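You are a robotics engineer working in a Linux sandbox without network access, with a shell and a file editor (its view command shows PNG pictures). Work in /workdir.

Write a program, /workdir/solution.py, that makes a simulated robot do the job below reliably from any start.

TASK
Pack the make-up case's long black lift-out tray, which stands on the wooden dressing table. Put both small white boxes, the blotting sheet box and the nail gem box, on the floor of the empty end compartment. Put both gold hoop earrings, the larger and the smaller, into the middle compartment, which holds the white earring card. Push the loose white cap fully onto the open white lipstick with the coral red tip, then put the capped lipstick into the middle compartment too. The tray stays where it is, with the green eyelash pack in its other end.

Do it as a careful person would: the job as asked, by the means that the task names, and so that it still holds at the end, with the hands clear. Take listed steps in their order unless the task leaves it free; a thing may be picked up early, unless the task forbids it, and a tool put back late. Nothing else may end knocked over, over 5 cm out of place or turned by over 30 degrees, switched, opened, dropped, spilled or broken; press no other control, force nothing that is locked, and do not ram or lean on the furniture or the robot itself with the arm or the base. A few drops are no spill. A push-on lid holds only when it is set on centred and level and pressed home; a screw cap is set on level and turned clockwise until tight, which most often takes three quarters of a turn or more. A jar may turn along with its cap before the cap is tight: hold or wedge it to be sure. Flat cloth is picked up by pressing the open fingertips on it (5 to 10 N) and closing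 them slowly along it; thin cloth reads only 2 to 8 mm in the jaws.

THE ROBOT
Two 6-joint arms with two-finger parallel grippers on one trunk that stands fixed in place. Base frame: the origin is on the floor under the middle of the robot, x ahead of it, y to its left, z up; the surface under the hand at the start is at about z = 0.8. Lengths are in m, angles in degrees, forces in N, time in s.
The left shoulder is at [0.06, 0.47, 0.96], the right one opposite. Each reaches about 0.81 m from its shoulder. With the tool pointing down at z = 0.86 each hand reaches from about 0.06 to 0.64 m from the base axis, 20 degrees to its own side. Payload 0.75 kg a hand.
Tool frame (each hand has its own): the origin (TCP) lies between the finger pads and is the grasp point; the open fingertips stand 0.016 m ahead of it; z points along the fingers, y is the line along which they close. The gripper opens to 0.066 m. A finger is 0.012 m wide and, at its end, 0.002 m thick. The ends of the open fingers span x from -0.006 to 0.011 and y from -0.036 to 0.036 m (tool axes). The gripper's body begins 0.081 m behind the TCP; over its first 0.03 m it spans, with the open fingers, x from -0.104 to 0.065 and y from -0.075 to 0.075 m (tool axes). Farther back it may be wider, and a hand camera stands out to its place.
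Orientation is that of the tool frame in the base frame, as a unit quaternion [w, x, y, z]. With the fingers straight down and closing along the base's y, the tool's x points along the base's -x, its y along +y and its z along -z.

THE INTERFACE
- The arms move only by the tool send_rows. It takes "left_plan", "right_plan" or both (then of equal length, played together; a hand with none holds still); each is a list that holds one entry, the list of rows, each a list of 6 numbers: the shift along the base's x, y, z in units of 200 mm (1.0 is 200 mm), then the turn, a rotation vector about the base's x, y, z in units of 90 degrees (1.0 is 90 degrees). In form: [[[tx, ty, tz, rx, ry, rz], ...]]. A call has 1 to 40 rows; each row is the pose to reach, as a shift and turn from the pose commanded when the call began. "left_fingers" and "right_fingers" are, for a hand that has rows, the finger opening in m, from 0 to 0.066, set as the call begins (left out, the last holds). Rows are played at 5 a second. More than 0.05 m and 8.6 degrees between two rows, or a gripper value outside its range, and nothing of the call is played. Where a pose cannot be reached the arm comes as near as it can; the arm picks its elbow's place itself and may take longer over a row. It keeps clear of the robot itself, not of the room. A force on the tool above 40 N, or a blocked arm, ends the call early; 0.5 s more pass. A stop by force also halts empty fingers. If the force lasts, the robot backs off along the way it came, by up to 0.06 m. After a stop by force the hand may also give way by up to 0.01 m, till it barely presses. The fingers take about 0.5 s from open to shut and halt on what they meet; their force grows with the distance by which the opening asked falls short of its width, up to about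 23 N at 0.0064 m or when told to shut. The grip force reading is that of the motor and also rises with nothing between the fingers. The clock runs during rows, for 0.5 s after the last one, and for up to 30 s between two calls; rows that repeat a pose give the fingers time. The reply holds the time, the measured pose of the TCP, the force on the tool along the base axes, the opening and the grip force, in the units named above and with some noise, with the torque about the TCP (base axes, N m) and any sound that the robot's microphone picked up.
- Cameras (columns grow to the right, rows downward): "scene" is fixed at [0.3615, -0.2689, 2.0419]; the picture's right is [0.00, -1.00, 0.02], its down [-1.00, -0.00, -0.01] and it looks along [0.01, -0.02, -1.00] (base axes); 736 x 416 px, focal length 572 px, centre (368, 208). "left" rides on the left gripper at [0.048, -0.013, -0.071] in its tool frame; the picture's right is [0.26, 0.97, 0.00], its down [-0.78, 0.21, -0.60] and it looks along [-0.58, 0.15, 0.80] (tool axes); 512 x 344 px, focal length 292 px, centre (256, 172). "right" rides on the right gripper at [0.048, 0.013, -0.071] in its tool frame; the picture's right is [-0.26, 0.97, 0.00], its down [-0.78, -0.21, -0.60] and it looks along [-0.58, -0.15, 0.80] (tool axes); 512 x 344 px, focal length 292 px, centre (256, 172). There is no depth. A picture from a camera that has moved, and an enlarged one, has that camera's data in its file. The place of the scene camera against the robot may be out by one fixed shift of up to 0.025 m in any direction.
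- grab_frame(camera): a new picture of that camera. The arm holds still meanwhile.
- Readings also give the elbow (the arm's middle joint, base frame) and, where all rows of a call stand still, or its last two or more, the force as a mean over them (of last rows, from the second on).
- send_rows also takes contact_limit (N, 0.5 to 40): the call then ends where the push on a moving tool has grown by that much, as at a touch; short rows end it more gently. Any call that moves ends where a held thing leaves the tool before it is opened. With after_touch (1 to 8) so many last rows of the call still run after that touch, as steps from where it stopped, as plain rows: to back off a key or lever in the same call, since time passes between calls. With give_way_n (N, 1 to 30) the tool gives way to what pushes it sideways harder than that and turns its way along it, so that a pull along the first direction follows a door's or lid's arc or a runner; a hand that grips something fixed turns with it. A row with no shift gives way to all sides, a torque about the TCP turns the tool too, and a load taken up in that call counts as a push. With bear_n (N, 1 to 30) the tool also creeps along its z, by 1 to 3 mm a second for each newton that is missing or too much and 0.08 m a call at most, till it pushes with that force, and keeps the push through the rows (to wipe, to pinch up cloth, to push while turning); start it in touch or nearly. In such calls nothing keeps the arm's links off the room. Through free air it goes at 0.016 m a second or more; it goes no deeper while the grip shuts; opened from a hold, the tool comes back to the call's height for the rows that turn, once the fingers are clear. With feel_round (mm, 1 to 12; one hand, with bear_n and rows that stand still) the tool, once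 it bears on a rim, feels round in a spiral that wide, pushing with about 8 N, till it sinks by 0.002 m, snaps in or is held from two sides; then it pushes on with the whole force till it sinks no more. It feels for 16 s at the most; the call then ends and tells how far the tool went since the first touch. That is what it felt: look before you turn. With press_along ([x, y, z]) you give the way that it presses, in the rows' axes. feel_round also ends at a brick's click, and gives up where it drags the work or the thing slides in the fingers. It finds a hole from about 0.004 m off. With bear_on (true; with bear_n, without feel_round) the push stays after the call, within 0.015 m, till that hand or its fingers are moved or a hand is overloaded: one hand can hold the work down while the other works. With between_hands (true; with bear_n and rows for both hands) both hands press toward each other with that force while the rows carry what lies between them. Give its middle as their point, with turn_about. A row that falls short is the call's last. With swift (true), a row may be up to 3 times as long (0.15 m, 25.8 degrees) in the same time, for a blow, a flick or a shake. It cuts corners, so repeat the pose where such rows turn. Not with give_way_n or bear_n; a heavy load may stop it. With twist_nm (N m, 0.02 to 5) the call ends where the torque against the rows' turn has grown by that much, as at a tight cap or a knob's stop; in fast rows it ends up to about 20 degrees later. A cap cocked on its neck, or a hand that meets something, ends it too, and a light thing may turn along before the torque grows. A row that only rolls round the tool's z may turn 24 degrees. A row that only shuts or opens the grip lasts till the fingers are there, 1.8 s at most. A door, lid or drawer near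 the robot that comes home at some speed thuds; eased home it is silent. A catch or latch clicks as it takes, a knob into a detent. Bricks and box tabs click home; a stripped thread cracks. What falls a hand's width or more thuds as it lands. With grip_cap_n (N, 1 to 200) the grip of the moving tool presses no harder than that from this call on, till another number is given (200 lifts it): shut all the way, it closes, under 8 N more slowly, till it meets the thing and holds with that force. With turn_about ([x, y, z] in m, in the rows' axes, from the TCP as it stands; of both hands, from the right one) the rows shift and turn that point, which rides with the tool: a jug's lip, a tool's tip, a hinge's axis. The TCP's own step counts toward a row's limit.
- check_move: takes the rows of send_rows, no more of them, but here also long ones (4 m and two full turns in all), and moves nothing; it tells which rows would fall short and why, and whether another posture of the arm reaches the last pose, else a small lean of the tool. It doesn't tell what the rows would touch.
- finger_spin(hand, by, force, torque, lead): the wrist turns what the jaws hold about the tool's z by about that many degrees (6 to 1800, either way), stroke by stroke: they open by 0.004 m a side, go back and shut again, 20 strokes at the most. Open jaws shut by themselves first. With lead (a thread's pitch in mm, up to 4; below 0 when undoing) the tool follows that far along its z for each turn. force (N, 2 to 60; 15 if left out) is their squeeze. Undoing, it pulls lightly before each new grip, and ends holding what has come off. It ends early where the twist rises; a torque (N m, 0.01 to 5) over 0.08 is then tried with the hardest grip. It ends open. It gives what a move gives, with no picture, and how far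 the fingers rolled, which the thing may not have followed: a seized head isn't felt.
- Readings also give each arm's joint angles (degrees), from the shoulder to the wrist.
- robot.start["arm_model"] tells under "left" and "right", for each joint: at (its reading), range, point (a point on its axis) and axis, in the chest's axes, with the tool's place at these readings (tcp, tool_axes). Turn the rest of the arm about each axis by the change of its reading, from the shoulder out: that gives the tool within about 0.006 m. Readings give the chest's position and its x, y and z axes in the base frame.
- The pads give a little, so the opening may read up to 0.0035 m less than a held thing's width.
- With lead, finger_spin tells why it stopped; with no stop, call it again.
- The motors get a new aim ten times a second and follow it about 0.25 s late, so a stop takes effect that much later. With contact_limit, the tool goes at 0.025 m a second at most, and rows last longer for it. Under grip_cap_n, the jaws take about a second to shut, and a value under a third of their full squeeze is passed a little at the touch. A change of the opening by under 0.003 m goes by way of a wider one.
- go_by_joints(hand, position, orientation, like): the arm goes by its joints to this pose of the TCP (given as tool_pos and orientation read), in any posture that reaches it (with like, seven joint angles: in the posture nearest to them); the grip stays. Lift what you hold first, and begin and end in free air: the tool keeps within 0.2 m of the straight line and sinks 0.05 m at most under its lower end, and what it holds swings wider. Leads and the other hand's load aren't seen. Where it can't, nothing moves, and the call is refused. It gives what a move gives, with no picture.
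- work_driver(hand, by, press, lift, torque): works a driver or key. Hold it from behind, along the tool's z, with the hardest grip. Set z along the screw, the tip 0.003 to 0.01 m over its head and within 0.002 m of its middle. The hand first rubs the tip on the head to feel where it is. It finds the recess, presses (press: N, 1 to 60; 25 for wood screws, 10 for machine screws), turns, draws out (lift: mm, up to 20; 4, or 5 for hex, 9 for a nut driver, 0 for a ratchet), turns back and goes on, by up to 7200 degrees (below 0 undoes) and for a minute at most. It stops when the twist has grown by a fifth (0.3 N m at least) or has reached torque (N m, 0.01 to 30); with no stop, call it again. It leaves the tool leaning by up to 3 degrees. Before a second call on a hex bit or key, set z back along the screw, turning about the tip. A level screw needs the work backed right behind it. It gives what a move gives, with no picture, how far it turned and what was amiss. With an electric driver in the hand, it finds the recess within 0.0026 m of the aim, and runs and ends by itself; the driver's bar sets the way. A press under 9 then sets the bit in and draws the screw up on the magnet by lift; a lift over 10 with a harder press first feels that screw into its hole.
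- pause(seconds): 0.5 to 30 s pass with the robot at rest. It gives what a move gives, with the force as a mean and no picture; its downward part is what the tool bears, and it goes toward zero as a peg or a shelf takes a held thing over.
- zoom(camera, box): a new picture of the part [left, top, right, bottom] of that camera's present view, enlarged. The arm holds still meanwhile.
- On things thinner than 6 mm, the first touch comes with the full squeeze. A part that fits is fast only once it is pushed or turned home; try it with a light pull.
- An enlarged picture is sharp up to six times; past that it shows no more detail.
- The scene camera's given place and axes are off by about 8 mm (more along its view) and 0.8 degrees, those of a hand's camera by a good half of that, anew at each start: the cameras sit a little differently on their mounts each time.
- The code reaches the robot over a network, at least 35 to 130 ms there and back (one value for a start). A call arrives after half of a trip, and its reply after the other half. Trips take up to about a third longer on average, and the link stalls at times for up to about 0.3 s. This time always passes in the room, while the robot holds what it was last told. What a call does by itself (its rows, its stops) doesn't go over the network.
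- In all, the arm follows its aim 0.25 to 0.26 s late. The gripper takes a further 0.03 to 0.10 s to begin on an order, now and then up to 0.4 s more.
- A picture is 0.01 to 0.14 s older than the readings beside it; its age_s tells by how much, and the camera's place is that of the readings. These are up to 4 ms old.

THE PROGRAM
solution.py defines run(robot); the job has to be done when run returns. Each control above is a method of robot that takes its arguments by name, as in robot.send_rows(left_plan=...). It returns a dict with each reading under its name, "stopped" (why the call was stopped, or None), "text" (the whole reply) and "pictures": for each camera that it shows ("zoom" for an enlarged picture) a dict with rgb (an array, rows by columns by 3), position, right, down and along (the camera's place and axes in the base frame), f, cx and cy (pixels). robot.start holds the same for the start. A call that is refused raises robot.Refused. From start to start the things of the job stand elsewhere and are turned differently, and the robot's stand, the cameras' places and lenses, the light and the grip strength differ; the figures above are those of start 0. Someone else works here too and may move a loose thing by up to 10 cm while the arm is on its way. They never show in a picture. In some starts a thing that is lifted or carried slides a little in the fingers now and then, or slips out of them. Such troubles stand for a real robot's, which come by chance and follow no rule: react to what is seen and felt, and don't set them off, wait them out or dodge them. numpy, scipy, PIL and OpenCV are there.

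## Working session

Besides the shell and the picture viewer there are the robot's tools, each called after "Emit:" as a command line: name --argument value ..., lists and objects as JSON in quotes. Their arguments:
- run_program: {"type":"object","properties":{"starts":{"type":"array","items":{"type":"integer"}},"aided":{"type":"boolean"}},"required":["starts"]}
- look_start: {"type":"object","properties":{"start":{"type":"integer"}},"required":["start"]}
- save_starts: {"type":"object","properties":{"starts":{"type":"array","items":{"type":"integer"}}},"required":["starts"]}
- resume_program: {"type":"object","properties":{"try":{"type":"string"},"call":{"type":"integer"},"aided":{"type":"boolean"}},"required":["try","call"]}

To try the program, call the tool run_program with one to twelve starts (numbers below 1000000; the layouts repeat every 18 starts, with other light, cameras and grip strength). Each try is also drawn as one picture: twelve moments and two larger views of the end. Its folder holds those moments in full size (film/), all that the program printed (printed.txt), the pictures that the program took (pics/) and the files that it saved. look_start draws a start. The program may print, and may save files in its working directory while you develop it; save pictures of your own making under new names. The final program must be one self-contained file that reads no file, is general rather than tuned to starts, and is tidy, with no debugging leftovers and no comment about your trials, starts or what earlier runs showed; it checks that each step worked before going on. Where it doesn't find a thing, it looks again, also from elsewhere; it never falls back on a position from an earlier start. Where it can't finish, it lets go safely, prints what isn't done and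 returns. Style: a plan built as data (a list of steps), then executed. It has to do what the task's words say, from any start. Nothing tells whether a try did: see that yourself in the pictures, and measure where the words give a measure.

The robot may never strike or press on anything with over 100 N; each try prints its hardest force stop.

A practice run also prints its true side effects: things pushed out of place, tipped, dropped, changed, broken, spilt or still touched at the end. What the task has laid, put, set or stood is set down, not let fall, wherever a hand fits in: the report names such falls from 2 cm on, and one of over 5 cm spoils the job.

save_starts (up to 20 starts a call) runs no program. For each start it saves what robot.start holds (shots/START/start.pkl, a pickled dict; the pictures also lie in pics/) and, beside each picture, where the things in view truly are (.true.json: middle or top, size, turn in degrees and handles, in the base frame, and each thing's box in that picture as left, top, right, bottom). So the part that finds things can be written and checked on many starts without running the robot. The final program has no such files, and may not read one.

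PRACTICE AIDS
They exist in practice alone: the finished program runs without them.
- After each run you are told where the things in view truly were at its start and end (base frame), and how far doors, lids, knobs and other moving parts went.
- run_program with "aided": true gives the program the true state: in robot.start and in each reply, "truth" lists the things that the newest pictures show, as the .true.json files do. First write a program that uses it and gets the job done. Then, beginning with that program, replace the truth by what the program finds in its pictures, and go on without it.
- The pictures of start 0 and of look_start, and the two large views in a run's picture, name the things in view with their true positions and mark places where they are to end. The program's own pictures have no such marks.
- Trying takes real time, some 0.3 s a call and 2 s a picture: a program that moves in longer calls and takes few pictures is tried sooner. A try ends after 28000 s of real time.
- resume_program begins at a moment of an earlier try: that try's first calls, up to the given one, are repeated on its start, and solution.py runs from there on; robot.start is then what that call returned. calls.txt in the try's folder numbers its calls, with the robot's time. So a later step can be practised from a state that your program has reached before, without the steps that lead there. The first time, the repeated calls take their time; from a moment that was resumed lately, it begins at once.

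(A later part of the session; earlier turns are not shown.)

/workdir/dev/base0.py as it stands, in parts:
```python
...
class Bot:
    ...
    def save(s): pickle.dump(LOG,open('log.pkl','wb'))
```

```bash
cd /workdir/runs/042_start146/pics; python3 -c "
from PIL import Image, ImageDraw
names=['165_right','168_right','189_right','193_right','195_right','199_right','202_right','224_right','233_right','235_right','238_right','240_right']
W,H=512,344
im=Image.new('RGB',(W*3,H*4))
for i,n in enumerate(names):
    a=Image.open(n+'.png').convert('RGB').resize((W,H)); ImageDraw.Draw(a).text((4,4),n,fill='yellow'); im.paste(a,((i%3)*W,(i//3)*H))
im.save('/tmp/m146.png')
"; cd /workdir/dev; cat p4_world.py
```

```text
# ----------------------------------------------------------------------------- things

class Thing:
    """A thing on the table. Its part of the estimate is how far it is from its anchor.

    It counts as fallen from when it slips out of a hand till it has been set down in the tray.
    """

    def __init__(self, name, shape, estimate):
        self.name, self.shape, self.estimate = name, shape, estimate
        self.anchor, self.fallen = None, False
        estimate.restart(name, np.zeros(6))

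    @property
    def known(self):
        return self.anchor is not None

    def pose(self):
        return self.anchor @ twist(self.estimate[self.name])

    def place(self):
        return place_of(self.pose())

    def block(self, berth=WIDE_BERTH):
        size = self.shape.size
        return Block(self.pose() @ shift(z=size[2] / 2), size, berth)

    def assume(self, pose, doubt, level=True):
        """Take it to be at this pose, give or take a length; if level, its height is sure."""
        self.anchor = pose
        self.estimate.restart(self.name, np.zeros(6))
        self.loosen(doubt, level)

    def loosen(self, doubt, level=True):
        angle = min(doubt / self.shape.size[0], 0.2)
        free = [True, True, not level, not level, not level, len(self.shape.yaws) > 1]
        self.estimate.loosen(self.name, np.repeat([doubt, angle], 3) * free)

    def observe(self, picture, least=0.55, guess=None):
        """Find it near its place and learn from that. Tells whether it is there."""
        def predict():
            return picture.seen_from(self.pose())

        names, slop, width = (picture.camera, self.name), self.shape.slop, self.shape.size[1]
        to_eye = np.r_[place_of(inverse(predict())), 0, 0, 0] * 2 * slop / width
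        noise = np.diag(np.repeat([slop, slop / width], 3) ** 2) + np.outer(to_eye, to_eye)
        spread = np.linalg.cholesky(self.estimate.doubt(predict, names, noise))
        if guess is None:
            sighting = picture.track(self.shape, self.pose(), spread)
        else:
            start = np.linalg.solve(spread, untwist(inverse(self.pose()) @ guess))
            sighting = picture.fit(self.shape, self.pose(), spread, start)
        if sighting.quality > least:
            self.estimate.update(predict, names, noise, picture.seen_from(sighting.pose),
                                 sighting.covariance)
        return sighting.quality > least

    def adopt(self, picture, sighting, foot):
        """Take it to be what was sighted, wherever it was before."""
        self.assume(upright(sighting.pose, foot), 0.06)
        self.observe(picture, 0.3, sighting.pose)


def tray_walls(tray):
    """The four walls and the two dividers."""
    (length, width), wall = TRAY_OUTER, (TRAY_OUTER[1] - TRAY_INNER[1]) / 2
    walls = [(0, (width - wall) / 2, length, wall), ((length - wall) / 2, 0, wall, width),
             (COMPARTMENT_PITCH / 2, 0, wall, width)]
    return [Block(tray @ shift(side * x, side * y, TRAY_HEIGHT / 2), np.r_[size, TRAY_HEIGHT],
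                  TIGHT_BERTH)
            for x, y, *size in walls for side in (1, -1)]


# ----------------------------------------------------------------------------- looking

PLATFORM = Block(shift(-0.05, 0, 0.7), np.array([0.5, 1.2, 0.27]))
CLUTTER = Block(shift(0.6, 0, TABLE), np.array([0.8, 3, 0.156]), (0.004, 0.01))
TABLE_CORNERS = np.array([[0.2, -0.95], [0.74, 0.95]])
SCENE_ERRORS = np.r_[0.015, 0.015, 0.02, np.full(3, 0.8 * DEG)]
LEANS = np.array([-24, -12, 0, 12, 24]) * DEG


def views(place, distances, leans=LEANS):
    """Poses of a hand whose camera sees a place between the fingers and beyond them."""
    distances = np.asarray(distances)
    return products(shift(*place), YAWS, turn(0, leans[::2]), DOWN @ turn(1, leans),
                    shift(0.4 * distances - 0.008, 0, -distances))


class Workplace:
    """What is known of the table, and the looking that keeps it up to date."""

    def __init__(self, robot):
        self.robot, self.estimate = robot, Filter()
        self.estimate.restart("scene", SCENE_ERRORS)
        self.arms = [Arm(robot, side, self.estimate) for side in ("left", "right")]
        self.tray = Thing("tray", TRAY_SHAPE, self.estimate)
        self.card = Thing("earring card", CARD_SHAPE, self.estimate)
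        self.things = {name: Thing(name, shape, self.estimate) for name, shape in [
            ("first box", BOX_SHAPE), ("second box", BOX_SHAPE), ("first hoop", HOOP_SHAPE),
            ("second hoop", HOOP_SHAPE), ("cap", CAP_SHAPE), ("lipstick", LIPSTICK_SHAPE)]}
        self.overview, self.tiles = None, []
        self.case, self.case_views = None, []
        self.parked, self.surveyed = set(), False

    @property
    def ready_arms(self):
        return [arm for arm in self.arms if arm.calibrated]

    def case_block(self):
        return Block(self.case, CASE, (0.01, 0.035))

    def furniture(self):
        """The robot's platform, the case, and the bottles and lamps at the back on either side."""
        if self.case is None:
            return [PLATFORM]
        return [PLATFORM, self.case_block()] + [
            Block(self.case @ shift(0.1, side * 0.82, -CASE[2] / 2), np.array([0.4, 0.8, 0.4]))
            for side in (1, -1)]

    def surroundings(self, arm):
        """All that an arm has to keep clear of on its way, the more so if it isn't calibrated."""
        wary = self.case is not None and not arm.calibrated
        return self.furniture() + [CLUTTER] + [Block(self.case, CASE, (0.025, 0.055))] * wary

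    def obstacles(self, *but):
        """All that a hand has to keep clear of near the table, but for these things."""
        things = [thing.block(TIGHT_BERTH if thing.shape is BOX_SHAPE else WIDE_BERTH)
                  for thing in self.things.values()
                  if thing.known and thing not in but and thing.shape.size[2] > 0.01]
        return self.furniture() + tray_walls(self.tray.pose()) + things

    def travel(self, arm, pose):
        """Move an arm above the things on the table, with the other one out of the way."""
        for other in self.arms:
            if other is not arm:
                self.park(other)
        self.parked.discard(arm)
        self.surveyed = False
        arm.travel(pose, self.surroundings(arm))

    def park(self, arm):
        if arm not in self.parked:
            if self.case is None and arm.pose()[0, 3] > 0.25:
                arm.slide(shift(0.25 - arm.pose()[0, 3]) @ arm.pose(), 1.0)
            side = np.sign(arm.chain.shoulder[1])
            arm.travel(shift(0.085, side * 0.2, 1.03) @ turn(2, -side * 60 * DEG) @ DOWN,
                       self.surroundings(arm))
            self.parked.add(arm)

    def scene_picture(self, box=None):
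        data = shot(self.robot, "scene", box)
        return Picture("scene", data, lambda: camera_pose(data) @ twist(self.estimate["scene"]))

    def hand_picture(self, arm, data, q=None, past_load=True):
        """A hand's picture in which the fingers, their load and what is hidden are ignored."""
        q = arm.q if q is None else q
        picture = Picture(arm.side, data, lambda: arm.pose(q) @ arm.mount(),
                          0.002 if arm.calibrated else 0.015)
        for side in (1, -1):
            picture.hide(arm.pose(q), finger_body(arm.opening, side, [0, 0.06]))
        if arm.held and past_load:
            picture.hide(arm.pose(q) @ arm.hold, arm.held.shape.vertices)
        if self.case is not None:
            picture.blocks.append(self.case_block())
        if self.tray.known:
            picture.blocks += tray_walls(self.tray.pose() @ shift(z=-TRIM_HEIGHT / 2))
        return picture

    def look(self, arm, closely_at=None):
        """A new picture of a hand; enlarged round a place, if one is given."""
        box = None
        if closely_at is not None:
            view = self.hand_picture(arm, arm.first_picture)
            middle = view.pixels(transform(inverse(view.locate()), np.array([closely_at])))[0]
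            corner = np.clip(middle - view.size / 4, 0, view.size / 2)
            box = np.r_[corner, corner + view.size / 2]
        return self.hand_picture(arm, shot(self.robot, arm.side, box))

    def view_costs(self, arm, poses, points, shun=()):
        """How poorly each pose suits for seeing the points afresh."""
        costs = strain(arm.chain, poses, OPEN, self.surroundings(arm))
        usable = np.isfinite(costs)
        if usable.any():
            q, view = arm.chain.joints(poses[usable]), self.hand_picture(arm, arm.first_picture)
            hidden = 1 - view.shows(points, poses[usable] @ arm.mount()).mean(1)
            novelty = np.min([norm((q - other) * [1.5, 1.5, 1.5, 1, 1, 0.4]) for other in shun]
                             or [0], 0)
            way = np.abs(q - arm.q).max(1)
            costs[usable] = 0.4 * costs[usable] + 6 * hidden + 0.2 * way - novelty
        return costs

    def go_and_see(self, arms, poses, points, shun=()):
        """Bring the best of these hands to its best pose for seeing the points. Gives its arm."""
        costs = np.array([self.view_costs(arm, poses, points, shun) for arm in arms])
        which, best = np.unravel_index(costs.argmin(), costs.shape)
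        if np.isinf(costs[which, best]):
            raise Trouble("no hand can get there to look")
        self.travel(arms[which], poses[best])
        return arms[which]

    def top_views(self, compartment, distances):
        """Poses of a hand above a compartment, and the points round its floor."""
        middle = self.tray.pose() @ shift(compartment)
        aside = shift(*grid([-0.03, 0, 0.03], [-0.03, 0, 0.03]))
        return (products(middle, aside, views(np.zeros(3), distances)),
                transform(middle, rectangle(COMPARTMENT * 0.95, FLOOR_LEVEL, 2)))

    def survey(self):
        """Take the scene camera's pictures with the arms out of the way."""
        if not self.surveyed:
            for arm in self.arms:
                self.park(arm)
            self.overview = self.scene_picture()
            size = self.overview.size
            self.tiles = [self.scene_picture(np.r_[corner, corner + size * 9 / 16])
                          for corner in np.stack(grid([0, 7 / 16], [0, 7 / 16]), -1) * size]
            self.place_case()
            for picture in [self.overview] + self.tiles:
                picture.blocks = [self.case_block()]
            self.surveyed = True

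    def place_case(self):
        """Take the case's place from the scene camera, unless the hands have seen it better."""
        case, covered = self.overview.find_case()
        if covered < 0.2:
            raise Trouble("the make-up case, which the arms must avoid, can't be made out")
        if self.case is None or norm(place_of(case - self.case)) > 0.08:
            self.case = case

    def find_tray(self):
        """Find the tray, and which way round it stands."""
        self.survey()
        picture = self.overview
        for y in (0, -0.3, 0.3, -0.5, 0.5, None):
            sightings = picture.find(TRAY_SHAPE, *TABLE_CORNERS)
            if sightings and sightings[0].quality > 0.55:
                break
            if y is None:
                raise Trouble("the tray can't be found")
            place = np.array([0.36, y, TABLE])
            picture = self.look(self.go_and_see(self.arms, views(place, [0.25]), place[None]))
        sighting = sightings[0]
        ends = sighting.pose @ turn(2, [0, np.pi])
        floor = np.stack(grid(COMPARTMENT_PITCH + np.linspace(-0.035, 0.035, 8),
                              np.linspace(-0.055, 0.055, 12), [0.02]), -1)
        greens = picture.tint_at(-PINK, transform(ends, floor))
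        greens = np.nan_to_num(greens, nan=np.nanmedian(greens) + 0.3)
        sighting.pose = ends[greens.mean(1).argmax()]
        self.tray.adopt(picture, sighting, TABLE)

    def calibrate(self, arm):
        """Learn an arm's errors from the earring card and from its own fingers.

        Where the pictures don't agree, all that they taught is forgotten and it begins anew.
        """
        estimate, shun = self.estimate, []
        for _ in range(2):
            before = estimate.state.copy(), estimate.covariance.copy(), self.card.anchor, self.case
            shots = self.study_card(arm, shun)
            arm.calibrated = bool(shots) and self.study_fingers(arm, [data for data, _ in shots])
            if arm.calibrated:
                for data, q in shots:
                    self.case_views.append(self.hand_picture(arm, data, q))
                    self.tray.observe(self.case_views[-1], 0.65)
                self.case = refine_case(self.case_views, self.case)
                return
            estimate.state, estimate.covariance, self.card.anchor, self.case = before
        raise Trouble(f"the {arm.side} arm can't be calibrated")

    def study_card(self, arm, shun):
        """See the card from all sides. Gives the pictures with their postures, if they agree."""
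        shots, seen = [], 0
        while seen < 8:
            if len(shots) - seen > 3:
                return []
            poses, points = self.top_views(MIDDLE, [0.2])
            if seen:
                if not self.ready_arms:
                    self.case = refine_case([self.hand_picture(arm, *s) for s in shots], self.case)
                poses = views(self.card.place(), [0.12, 0.17])
                points = transform(self.card.pose(), rectangle(CARD * 1.2, 0.002, 2))
            self.go_and_see([arm], poses, points, shun)
            shun.append(arm.q)
            shots.append((shot(self.robot, arm.side), arm.q))
            picture = self.hand_picture(arm, *shots[-1])
            if self.card.known:
                seen += self.card.observe(picture, 0.75)
                continue
            picture.blocks, middle = [], self.tray.place()[:2]
            found = picture.find(CARD_SHAPE, middle - 0.09, middle + 0.09, FLOOR)
            if found and found[0].quality > 0.9:
                self.card.adopt(picture, found[0], FLOOR)
                seen += 1
        return shots

    def study_fingers(self, arm, shots):
        """Fit the fingers to the brightest of many pictures, in which only they stay dark."""
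        def predict():
            return inverse(arm.mount())

        brightest = np.max([data["rgb"] for data in shots + [arm.first_picture]], 0)
        picture = Picture(arm.side, dict(shots[0], rgb=brightest), arm.mount)
        noise = np.diag(np.repeat([0.0001, 0.1 * DEG], 3) ** 2)
        spread = np.linalg.cholesky(self.estimate.doubt(predict, [arm.side], noise))
        best = max((picture.track(fingers_shape(arm.opening), np.eye(4), widening * spread)
                    for widening in (1, 1.5, 2, 3)), key=lambda sighting: sighting.quality)
        if best.quality > 0.8:
            self.estimate.update(predict, [arm.side], noise, picture.seen_from(best.pose),
                                 best.covariance)
        return best.quality > 0.8

    def ground(self, place):
        """The height of the table or of the tray's floor at a place."""
        inside = self.tray.block().distance(np.r_[place[:2], FLOOR]) < 0
        return FLOOR if inside else TABLE

    def twins(self, thing):
        """The other things of its shape whose places are sure."""
        return [other for other in self.things.values() if other is not thing
                and other.shape is thing.shape and other.known and not other.fallen]

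    def vacant(self, thing, places):
        """Whether its twin isn't at each place."""
        return nearest(places, [twin.place()[None] for twin in self.twins(thing)]) > 0.008

    def plausible(self, thing, place):
        """Whether a thing can stand at a place, where neither its twin nor the card is seen."""
        clearance = min(wall.distance(place) for wall in tray_walls(self.tray.pose()))
        left_there = thing.known and norm(thing.place() - place) < 0.05
        on_card = thing.shape is not HOOP_SHAPE and self.card.block().distance(place) < 0.005
        return (clearance > thing.shape.size[1] / 2 - 0.008 and (left_there or not on_card)
                and self.vacant(thing, place[None])[0])

    def sightings(self, thing, picture, low, high, foot=TABLE):
        """What may be the thing in a picture, between two corners."""
        return [sighting for sighting in picture.find(thing.shape, low, high, foot)
                if self.plausible(thing, np.r_[sighting.pose[:2, 3], FLOOR])]

    def spot(self, thing, picture, place, reach):
        """The best sighting of a thing round a place, the nearer the better, or None."""
        found = [sighting for span in (0.015, reach) for sighting in self.sightings(
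            thing, picture, place[:2] - span, place[:2] + span, self.ground(place))]
        return max((one for one in found if one.quality > 0.6), default=None,
                   key=lambda one: one.quality - 3 * norm(place_of(one.pose) - place))

    def leads(self, thing):
        """Places where a thing may be: where the scene camera suggests, then all round."""
        if thing.known or not self.tiles:
            self.survey()
        tried = []
        found = [one for tile in self.tiles for one in self.sightings(thing, tile, *TABLE_CORNERS)]
        for sighting in sorted(found, key=lambda one: -one.quality):
            place = np.r_[sighting.pose[:2, 3], TABLE]
            new = all(norm(place - other) > 0.04 for other in tried)
            if new and sighting.quality > 0.35 and len(tried) < 4:
                tried.append(place)
                yield place
        cells = np.stack(grid(*(np.arange(*ends, 0.03) for ends in TABLE_CORNERS.T), [TABLE]), -1)
        away = norm(cells - (thing.place() if thing.known else self.tray.place()))
        cells = cells[np.argsort(away - 0.5 * ~self.overview.shows(cells)[0])]
        reach = np.min([norm(cells - arm.chain.shoulder) for arm in self.ready_arms], 0)
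        free = np.min([block.distance(cells) for block in self.furniture()], 0)
        cells = cells[(reach < 0.7) & (free > 0.03)]
        for _ in range(16):
            if len(cells):
                yield cells[0]
                cells = cells[norm(cells - cells[0]) > 0.11]

    def look_anew(self, place, shun, distances=(0.12, 0.16)):
        """A picture of a place from a posture unlike the shunned ones, which it then joins."""
        arm = self.go_and_see(self.ready_arms, views(place, distances),
                              place + circle(0.04, 0.01, 8), shun)
        shun.append(arm.q)
        return self.look(arm)

    def search_at(self, thing, places):
        """Look till a thing is seen standing where a lead or a first look put it."""
        shun = []
        for place in places:
            with suppress(Trouble):
                for _ in range(2):
                    picture = self.look_anew(place, shun)
                    if not (sighting := self.spot(thing, picture, place, 0.14)):
                        break
                    expected, place = place, place_of(sighting.pose)
                    if norm(place[:2] - expected[:2]) < 0.025:
                        thing.adopt(picture, sighting, self.ground(place))
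                        return True
        return False

    def search_level(self, thing):
        return thing.known and self.search_at(thing, [thing.place()] * 2)

    def search_tumbled(self, thing):
        """Look from more and more sides for a thing that may lie tilted or on top of another."""
        if not thing.known or thing.shape not in (BOX_SHAPE, HOOP_SHAPE):
            return False
        place, shun, pictures = np.r_[thing.place()[:2], TABLE + 0.02], [], []
        with suppress(Trouble):
            for count in (3, 2, 2):
                for _ in range(count):
                    pictures.append(self.look_anew(place, shun, [0.16]))
                    for twin in self.twins(thing):
                        pictures[-1].hide_outline(twin.shape, twin.pose())
                pose = find_tumbled(pictures, thing.shape, place, lambda at: self.vacant(thing, at))
                spread = np.diag(np.repeat([0.002, 0.05], 3))
                clear = [picture for picture in pictures
                         if picture.fit(thing.shape, pose, spread).quality > 0.75]
                if len(clear) >= 2:
                    thing.assume(pose, 0.003, level=False)
                    return any([thing.observe(picture, guess=pose) for picture in clear])
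        return False

    def search(self, thing):
        """Find a thing with the hands' cameras, first where it was and then everywhere."""
        ways = [self.search_level, self.search_tumbled][::-1 if thing.fallen else 1]
        if not (any(way(thing) for way in ways) or self.search_at(thing, self.leads(thing))):
            raise Trouble(f"the {thing.name} can't be found")
```

View /tmp/m146.png

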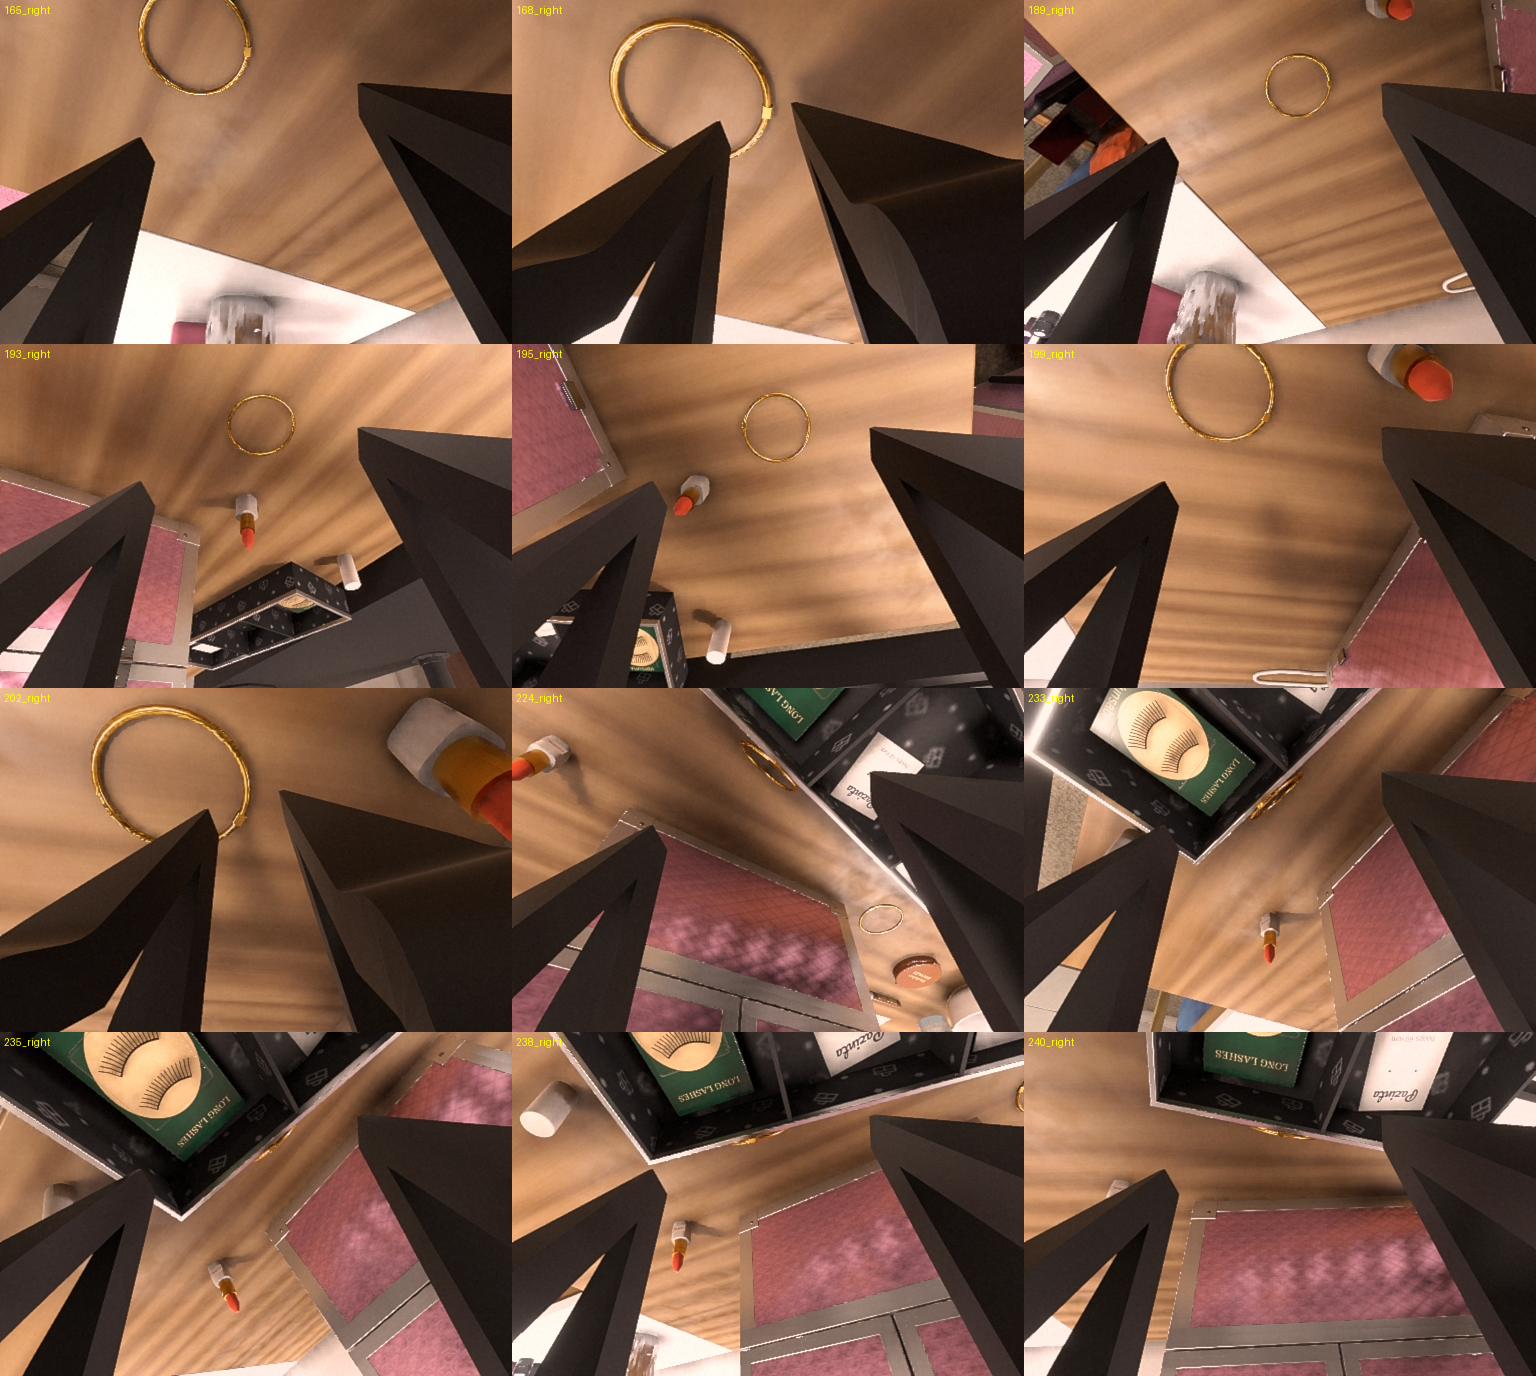

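```bash
cd /workdir/dev; cp -r /workdir/dev /workdir/dev_bak9; cat p3_see.py
```

```text
# ----------------------------------------------------------------------------- shapes

def rectangle(size, z, count=1):
    """Points round a rectangle, `count` on each side."""
    corners = np.array([[1, 1], [-1, 1], [-1, -1], [1, -1], [1, 1]]) * np.array(size[:2]) / 2
    points = np.concatenate([np.linspace(a, b, count, endpoint=False)
                             for a, b in zip(corners, corners[1:])])
    return np.c_[points, np.full(len(points), z)]


def circle(radius, z, count=32):
    angles = np.arange(count) * 2 * np.pi / count
    return np.c_[radius * np.cos(angles), radius * np.sin(angles), np.full(count, z)]


def lathe(*profile):
    """The vertices of a round body from its radii and heights."""
    return np.concatenate([circle(radius, z) for radius, z in profile])


def across_rectangle(size, z, gap, count):
    """Pairs of points just inside and just outside a rectangle."""
    middles = rectangle(size, z, 2 * count)[1::2]
    outward = np.sign(middles) * np.isclose(np.abs(middles), np.r_[size[:2], np.inf] / 2)
    return np.stack([middles - gap * outward, middles + gap * outward], 1)


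# A colour holds weights for the logarithms of red, green and blue. Their sum is at least one
# higher on the thing than beside it, whatever the light and the camera's cast.
DARK = np.array([0, -0.5, -2.0])
BLACK = np.array([-2.0, -0.5, 0])
BRIGHT = np.array([0, 0, 6.0])
PALE = np.array([-4.0, 0, 6.0])
GOLD = np.array([2.0, 2.0, -4.0])
CORAL = np.array([4.0, -4.0, 0])
PINK = np.array([4.0, -8.0, 4.0])
UNSURE, ANY_CHANGE = np.zeros(3), 4.0    # where the colour is unsure, any change of it counts


@dataclass(eq=False)
class Shape:
    """How a thing looks. Its origin is the middle of its foot.

    In each row of the probes the first point has the colour and the others lack it. The solids
    are convex, and the later ones hide the earlier ones; those with a colour are looked for. The
    step and the yaws are those of a search. The slop is how far the outline may be from the
    solids', and the glare is the share of it that can't be made out.
    """
    colour: np.ndarray
    probes: np.ndarray
    solids: list
    step: float
    yaws: np.ndarray = field(default_factory=lambda: np.zeros(1))
    slop: float = 0.0002
    glare: float = 0.0

    @property
    def vertices(self):
        return np.concatenate([vertices for vertices, _ in self.solids])

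    @property
    def size(self):
        return np.abs(self.vertices).max(0) * [2, 2, 1]

    def held_at(self, pose):
        """How a white thing looks at a pose in a hand, whose shadow leaves only its outline."""
        return replace(self, solids=[(transform(pose, vertices), UNSURE)
                                     for vertices, colour in self.solids if colour is PALE])


def finger_body(opening, side, lengths):
    """A finger's four edges as the hand camera sees them, at these lengths from its end."""
    end = np.array([[-0.0047, 0.0016], [-0.0047, 0], [0.0053, 0], [0.0053, 0.0016]])
    growth = np.array([[-0.34, 0.42], [-0.34, 0.08], [0.2, 0.08], [0.2, 0.42]])
    return np.concatenate([
        np.c_[(end + d * growth + [0, opening / 2]) * [1, side], np.full(4, 0.0005 - d)]
        for d in lengths])


def fingers_shape(opening):
    """The two fingers, with probes that lead out of them at their ends and along their edges."""
    pairs = []
    for side, gap in itertools.product((1, -1), (0.0015, 0.004, 0.008)):
        exits = [(0.001, 1, [0, -side, 1]), (0.001, 2, [0, -side, 1])]
        for length in (0.001, 0.008, 0.02):
            exits += [(length, 1, [-1, 0, 0]), (length, 2, [0, -side, 0])]
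        for length, corner, outward in exits:
            ring = finger_body(opening, side, [length])
            pairs += [(ring[corner] + depth * (ring.mean(0) - ring[corner]),
                       ring[corner] + gap * np.array(outward)) for depth in (0.2, 1)]
    solids = [(finger_body(opening, side, [0, 0.03]), BLACK) for side in (1, -1)]
    return Shape(BLACK, np.array(pairs), solids, 0.003, glare=0.35)


HALF_TURN = np.arange(18) * 10 * DEG
TRAY_SHAPE = Shape(
    DARK, np.concatenate([across_rectangle(TRAY_INNER, TRAY_HEIGHT, gap, 5)
                          for gap in (0.003, 0.007, 0.014)]),
    [(rectangle(TRAY_INNER, TRAY_HEIGHT - TRIM_HEIGHT / 3, 12), DARK)],
    0.01, np.arange(36) * 5 * DEG, slop=0.0015)
CARD_SHAPE = Shape(
    BRIGHT / 3, np.concatenate([across_rectangle(CARD, CARD[2], gap, 4) for gap in (0.002, 0.005)]),
    [(rectangle(CARD, CARD[2], 3), BRIGHT / 3)], 0.003, HALF_TURN)
BOX_SHAPE = Shape(
    BRIGHT / 2, across_rectangle(BOX, BOX[2], 0.004, 4),
    [(np.r_[rectangle(BOX, 0), rectangle(BOX, BOX[2])], PALE), (rectangle(BOX, BOX[2]), BRIGHT)],
    0.004, HALF_TURN)
HOOP_SHAPE = Shape(
    GOLD, np.stack([circle(HOOP_RADIUS + gap, HOOP_WIRE / 2, 24)
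                    for gap in (0, -0.0045, 0.0045)], 1),
    [(circle(HOOP_RADIUS + side * HOOP_WIRE / 2, HOOP_WIRE / 2), 1.3 * side * GOLD)
     for side in (1, -1)],
    0.0018, slop=0.001, glare=0.25)
CAP_SHAPE = Shape(
    BRIGHT / 2, np.stack([circle(CAP_RADIUS + gap, CAP_HEIGHT, 16) for gap in (-0.003, 0.003)], 1),
    [(lathe((CAP_RADIUS, 0), (CAP_RADIUS, CAP_HEIGHT)), PALE),
     (circle(CAP_RADIUS, CAP_HEIGHT), BRIGHT)],
    0.002)
BASE = lathe((BASE_RADIUS, 0), (BASE_RADIUS, BASE_HEIGHT))
SLEEVE = lathe((SLEEVE_RADIUS, BASE_HEIGHT), (SLEEVE_RADIUS, SLEEVE_TOP))
BULLET = lathe((BULLET_RADIUS, SLEEVE_TOP), (BULLET_RADIUS, BULLET_SHOULDER), (0.002, BULLET_TOP))
LIPSTICK_SHAPE = Shape(
    CORAL, np.stack([circle(radius, 0.056, 12) for radius in (0.0025, 0.011)], 1),
    [(BASE, None), (SLEEVE, GOLD), (BULLET, CORAL)], 0.002, glare=0.1)
CAPPED_SHAPE = Shape(
    CAP_SHAPE.colour, CAP_SHAPE.probes + [0, 0, BASE_HEIGHT],
    [(BASE, None)] + [(vertices + [0, 0, BASE_HEIGHT], colour)
                      for vertices, colour in CAP_SHAPE.solids],
    0.002, glare=0.15)
CASE_PANELS = Shape(
    PINK, np.concatenate([
        transform(turn(2, yaw * DEG) @ turn(1, 90 * DEG),
                  across_rectangle(CASE[[2, along]] - 2 * CASE_FRAME, CASE[1 - along] / 2, gap, 12))
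        for yaw, along in ((90, 0), (180, 1), (270, 0)) for gap in (0.004, 0.012)]),
    [], 0.005)


# ----------------------------------------------------------------------------- pictures

@dataclass
class Sighting:
    """A fitted pose, with the shares of the outline that were in view and that matched.

    The surprise is the distance from the expected pose, in standard deviations.
    """
    pose: np.ndarray
    covariance: np.ndarray
    in_view: float = 0.0
    matched: float = 0.0
    surprise: float = 0.0

    @property
    def quality(self):
        return self.matched * min(1.0, self.in_view / 0.5)


class Picture:
    """A picture in which shapes are sought.

    `locate` gives its camera's pose as now known, and the doubt is that of the camera's height.
    """

    random = np.random.default_rng(0)

    def __init__(self, camera, data, locate, doubt=0.015):
        self.camera, self.locate, self.doubt = camera, locate, doubt
        self.rgb = cv2.GaussianBlur(data["rgb"].astype(np.float32), (0, 0), 0.6)
        self.focal, self.centre = data["f"], np.array([data["cx"], data["cy"]]) - 0.5
        self.size = np.array(self.rgb.shape[1::-1])
        self.hidden = np.zeros(self.rgb.shape[:2], np.uint8)
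        self.blocks = []

    def pixels(self, points):
        """Where points in the camera's frame appear."""
        return self.centre + self.focal * points[..., :2] / np.maximum(points[..., 2:], 1e-3)

    def seen_from(self, poses):
        return inverse(self.locate()) @ poses

    def hide(self, pose, vertices):
        """Ignore what lies behind a convex body."""
        points = transform(self.seen_from(pose), vertices)
        hull = cv2.convexHull(self.pixels(points[points[:, 2] > 0.005]).round().astype(np.int32))
        cv2.fillConvexPoly(self.hidden, hull, 1)
        cv2.polylines(self.hidden, [hull], True, 1, int(self.focal / 45))

    def hide_outline(self, shape, pose):
        """Ignore the outline of a thing that is near a pose."""
        pose = self.track(shape, pose, np.diag(np.repeat([0.002, 0.04], 3))).pose
        points = transform(self.seen_from(pose), self.outline(shape, pose)[0])
        for pixel, depth in zip(self.pixels(points).round().astype(int).tolist(), points[:, 2]):
            cv2.circle(self.hidden, pixel, int(1 + 0.0015 * self.focal / depth), 1, -1)

    def sample(self, image, pixels):
        """The image's values at the pixels; not a number where nothing is seen."""
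        image = image.astype(np.float32)
        image[self.hidden > 0] = np.nan
        where = np.clip(pixels, -9, 9999).astype(np.float32).reshape(len(pixels), -1, 2)
        values = cv2.remap(image, where, None, cv2.INTER_LINEAR, borderValue=(np.nan,) * 4)
        return values.reshape(pixels.shape[:-1] + image.shape[2:])

    def tint(self, colour):
        return np.log(self.rgb + 10) @ colour

    def tint_at(self, colour, points):
        pixels = self.pixels(transform(inverse(self.locate()), points))
        return self.sample(self.tint(colour), pixels)

    def shows(self, points, cameras=None):
        """Whether points are in plain view, from this camera's pose or from each of others."""
        cameras = self.locate()[None] if cameras is None else cameras
        shown = self.sample(self.hidden, self.pixels(transform(inverse(cameras), points))) == 0
        for block in self.blocks:
            shown &= ~block.cuts(place_of(cameras)[:, None], points)
        return shown

    def scores(self, shape, poses):
        """For each pose, the share of the shape's probes that see what they should."""
        tint, probes, scores = self.tint(shape.colour), shape.probes.astype(np.float32), []
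        poses = self.seen_from(poses).astype(np.float32)
        for batch in np.array_split(poses, 1 + len(poses) // 4000):
            pixels = self.pixels(transform(batch, probes.reshape(-1, 3)))
            values = self.sample(tint, pixels).reshape(len(batch), *probes.shape[:2])
            contrast = np.nan_to_num(values[..., 0] - values[..., 1:].max(-1))
            scores.append(np.clip(contrast, -0.3, 1).mean(1))
        return np.concatenate(scores)

    def scan(self, shape, low, high, z=TABLE, count=4):
        """The likeliest upright poses of a shape between two corners, well apart."""
        x, y = grid(*(np.arange(a, b, shape.step) for a, b in zip(low, high)))
        middle = np.c_[x, y, np.full(len(x), z + shape.probes[..., 2].mean())]
        pixels = self.pixels(transform(inverse(self.locate()), middle))
        keep = np.all(np.abs(pixels - self.size / 2) < self.size / 2, -1)
        if not keep.any():
            return []
        places = shift(x[keep], y[keep], z)
        scores = np.array([self.scores(shape, places @ turn(2, yaw)) for yaw in shape.yaws])
        yaws, scores, poses = shape.yaws[scores.argmax(0)], scores.max(0), []
        while len(poses) < count and scores.max() > 0.15:
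            best = scores.argmax()
            poses.append(places[best] @ turn(2, yaws[best]))
            scores[norm(place_of(places) - place_of(places[best])) < 6 * shape.step] = 0
        return poses

    def home_in(self, shape, pose, spread):
        """The pose that suits the probes best; the spread's columns are its likely errors."""
        best = np.zeros((1, spread.shape[1]))
        for scale, kept in ((1.4, 20), (0.6, 10), (0.3, 5), (0.15, 2), (0.07, 1)):
            steps = scale * self.random.standard_normal((1500 // len(best), *best.shape))
            tries = np.concatenate([best, *(best + steps)])
            scores = self.scores(shape, pose @ twist(tries @ spread.T))
            best = tries[np.argsort(0.004 * norm(tries) ** 2 - scores)[:kept]]
        return best[0]

    def outline(self, shape, pose):
        """Points on the shape's outline, with their outward normals in the picture and colours."""
        parts, local = [], self.seen_from(pose)
        for vertices, colour in shape.solids:
            seen = transform(local, vertices)
            vertices = vertices[seen[:, 2] > np.maximum(0.02, 0.2 * norm(seen))]
            if colour is None or len(vertices) < 3:
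                continue
            corners = self.pixels(transform(local, vertices)).astype(np.float32)
            order = cv2.convexHull(corners, returnPoints=False)[:, 0]
            corners, loop = corners[order], vertices[np.r_[order, order[0]]]
            normals = (np.roll(corners, -1, 0) - corners)[:, ::-1] * [1, -1]
            lengths = norm(normals) + 1e-9
            normals /= lengths[:, None]
            for index, (points, *rest) in enumerate(parts):
                offsets = self.pixels(transform(local, points))[:, None] - corners
                clear = (offsets * normals).sum(-1).max(-1) > 1.5
                parts[index] = [column[clear] for column in (points, *rest)]
            distance = norm(transform(local, vertices).mean(0))
            way = np.r_[0, np.cumsum(lengths)] * distance / self.focal
            marks = np.arange(shape.step / 4, way[-1], shape.step / 2)
            points = np.stack([np.interp(marks, way, column) for column in loop.T], -1)
            parts.append([points, normals[np.searchsorted(way, marks) - 1],
                          np.tile(colour, (len(points), 1))])
        nothing = [np.zeros((0, n)) for n in (3, 2, 3)]
        return [np.concatenate(column) for column in zip(*parts)] or nothing

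    def edges(self, pixels, normals, colours, reach):
        """The best edge along each normal, whether it is in view, and whether it is there."""
        steps = np.arange(-int(2 * reach) - 5, int(2 * reach) + 6) / 2
        profiles = self.sample(self.rgb, pixels[:, None] + steps[:, None] * normals[:, None])
        in_view = ~np.isnan(profiles[:, np.abs(steps) <= 2]).any((1, 2))
        changes = np.nan_to_num(np.log((profiles[:, 2:-8] + 10) / (profiles[:, 8:-2] + 10)))
        drops = np.where(colours.any(-1)[:, None], (changes * colours[:, None]).sum(-1),
                         ANY_CHANGE * norm(changes))
        best = (np.tanh(drops / 3) * (1 - 0.4 * (steps[5:-5] / reach) ** 2)).argmax(1)
        rows, near = np.arange(len(best))[:, None], best[:, None] + np.arange(1, 9)
        steepness = np.nan_to_num(norm(np.diff(profiles, axis=1))[rows, near]) ** 3 + 1e-9
        offsets = ((steps[near] + 0.25) * steepness).sum(1) / steepness.sum(1)
        found = in_view & (drops[rows[:, 0], best] > 0.6)
        return pixels + offsets[:, None] * normals, in_view, found

    def fit(self, shape, pose, spread, guess=None):
        """Fit the shape's outline to the picture's edges, with the pose and spread as the prior."""
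        size, local = spread.shape[1], self.seen_from(pose)
        x = np.zeros(size) if guess is None else guess
        nudges = np.r_[np.zeros((1, size)), 1e-3 * np.eye(size)]
        step = shape.step * self.focal / norm(place_of(local))
        for reach in np.maximum(step * np.array([1.3, 0.7, 0.3]), [3, 2.5, 2]):
            now = pose @ twist(spread @ x)
            points, normals, colours = self.outline(shape, now)
            if not len(points):
                return Sighting(now, spread @ spread.T)
            pixels = self.pixels(transform(self.seen_from(now), points))
            edges, in_view, found = self.edges(pixels, normals, colours, reach)
            for block in self.blocks:
                in_view &= ~block.cuts(place_of(self.locate()), transform(now, points))
            for _ in range(4):
                moved = self.pixels(transform(local @ twist((x + nudges) @ spread.T), points))
                misses = ((moved - edges) * normals).sum(-1)
                slopes = (misses[1:] - misses[0]) / 1e-3
                weights = (found & in_view) / (1 + (3 * misses[0] / reach) ** 2)
                stiffness = (slopes * weights) @ slopes.T + np.eye(size)
                x = x - np.linalg.solve(stiffness, (slopes * weights) @ misses[0] + x)
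        matched = found & in_view & (np.abs(misses[0]) < max(1.0, 0.6 * reach))
        return Sighting(pose @ twist(spread @ x), spread @ inverse(stiffness) @ spread.T,
                        in_view.mean(), matched.sum() / max(1, in_view.sum()) / (1 - shape.glare),
                        norm(x))

    def track(self, shape, pose, spread):
        """Find a shape that is known to be near a pose."""
        return self.fit(shape, pose, spread, self.home_in(shape, pose, spread))

    def find(self, shape, low, high, z=TABLE):
        """Sightings of an upright shape between two corners, the best first."""
        aside, tilt = 2 * shape.step + self.doubt, 2 * self.doubt
        spread = np.diag([aside, aside, self.doubt, tilt, tilt, 0.2 * (len(shape.yaws) > 1)])
        sightings = [self.fit(shape, pose, spread) for pose in self.scan(shape, low, high, z)]
        return sorted(sightings, key=lambda sighting: -sighting.quality)

    def find_case(self):
        """The middle of the case whose silhouette best covers what is pink, and how well."""
        pixels = np.stack(grid(*(np.arange(2, size, 4) for size in self.size)), -1)
        tint = self.sample(cv2.GaussianBlur(self.tint(PINK), (0, 0), 1.5), pixels)
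        pink = np.nan_to_num(np.clip(2 * (tint - np.nanmedian(tint) - 0.6), -1, 1))
        camera = self.locate()
        rays = np.c_[(pixels - self.centre) / self.focal, np.ones(len(pixels))]
        ends = transform(camera, 3 * rays)

        def middle(x, y, yaw):
            return shift(x, y, TABLE + CASE[2] / 2) @ turn(2, yaw)

        def covered(values):
            return pink[Block(middle(*values), CASE - CASE_FRAME).cuts(place_of(camera), ends)]

        best = differential_evolution(lambda values: -covered(values).sum(),
                                      [(0.55, 0.9), (-0.7, 0.7), (-0.3, 0.3)],
                                      popsize=10, tol=0.002, polish=False, seed=self.random)
        return middle(*best.x), np.mean(covered(best.x))


def refine_case(pictures, case):
    """The pose near the case's that suits the edges of its panels best."""
    def moved(values):
        return case @ shift(0.08 * values[0], 0.06 * values[1]) @ turn(2, 0.12 * values[2])

    def cost(values):
        scores = sum(picture.scores(CASE_PANELS, moved(values)) for picture in pictures)
        return 0.03 * norm(values.T) ** 2 - scores

    return moved(differential_evolution(cost, [(-1, 1)] * 3, popsize=40, maxiter=25, polish=False,
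                                        vectorized=True, updating="deferred",
                                        seed=Picture.random).x)


def find_tumbled(pictures, shape, place, allowed):
    """The pose round a place, at any height and tilt, that suits all the pictures best."""
    random, reach = Picture.random, 0.07
    x, y, rise, heading, tilt, yaw = random.uniform(
        [-reach, -reach, 0, 0, -0.1, 0], [reach, reach, 1, 2 * np.pi, 1.4, 2 * np.pi],
        (400000, 6)).T
    lowest = np.sin(tilt) * shape.size[1] / 2
    height = TABLE + lowest + rise * (TRAY_HEIGHT + 0.003 - lowest)
    poses = (shift(place[0] + x, place[1] + y, height)
             @ turn(2, heading) @ turn(0, tilt) @ turn(2, yaw))
    spread = shape.step * np.r_[1, 1, 2, np.full(3, 3 / shape.size[1])]
    for kept, scale in ((600, 1.5), (200, 1), (60, 0.6), (20, 0.3), (5, 0.15), (1, 0)):
        poses = poses[allowed(place_of(poses))]
        scores = sum(picture.scores(shape, poses) for picture in pictures)
        poses = poses[np.argsort(-scores)[:kept]]
        steps = scale * spread * random.standard_normal((kept * 60, 6))
        poses = np.r_[poses, np.repeat(poses, 60, 0) @ twist(steps)]
    return poses[0]
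```

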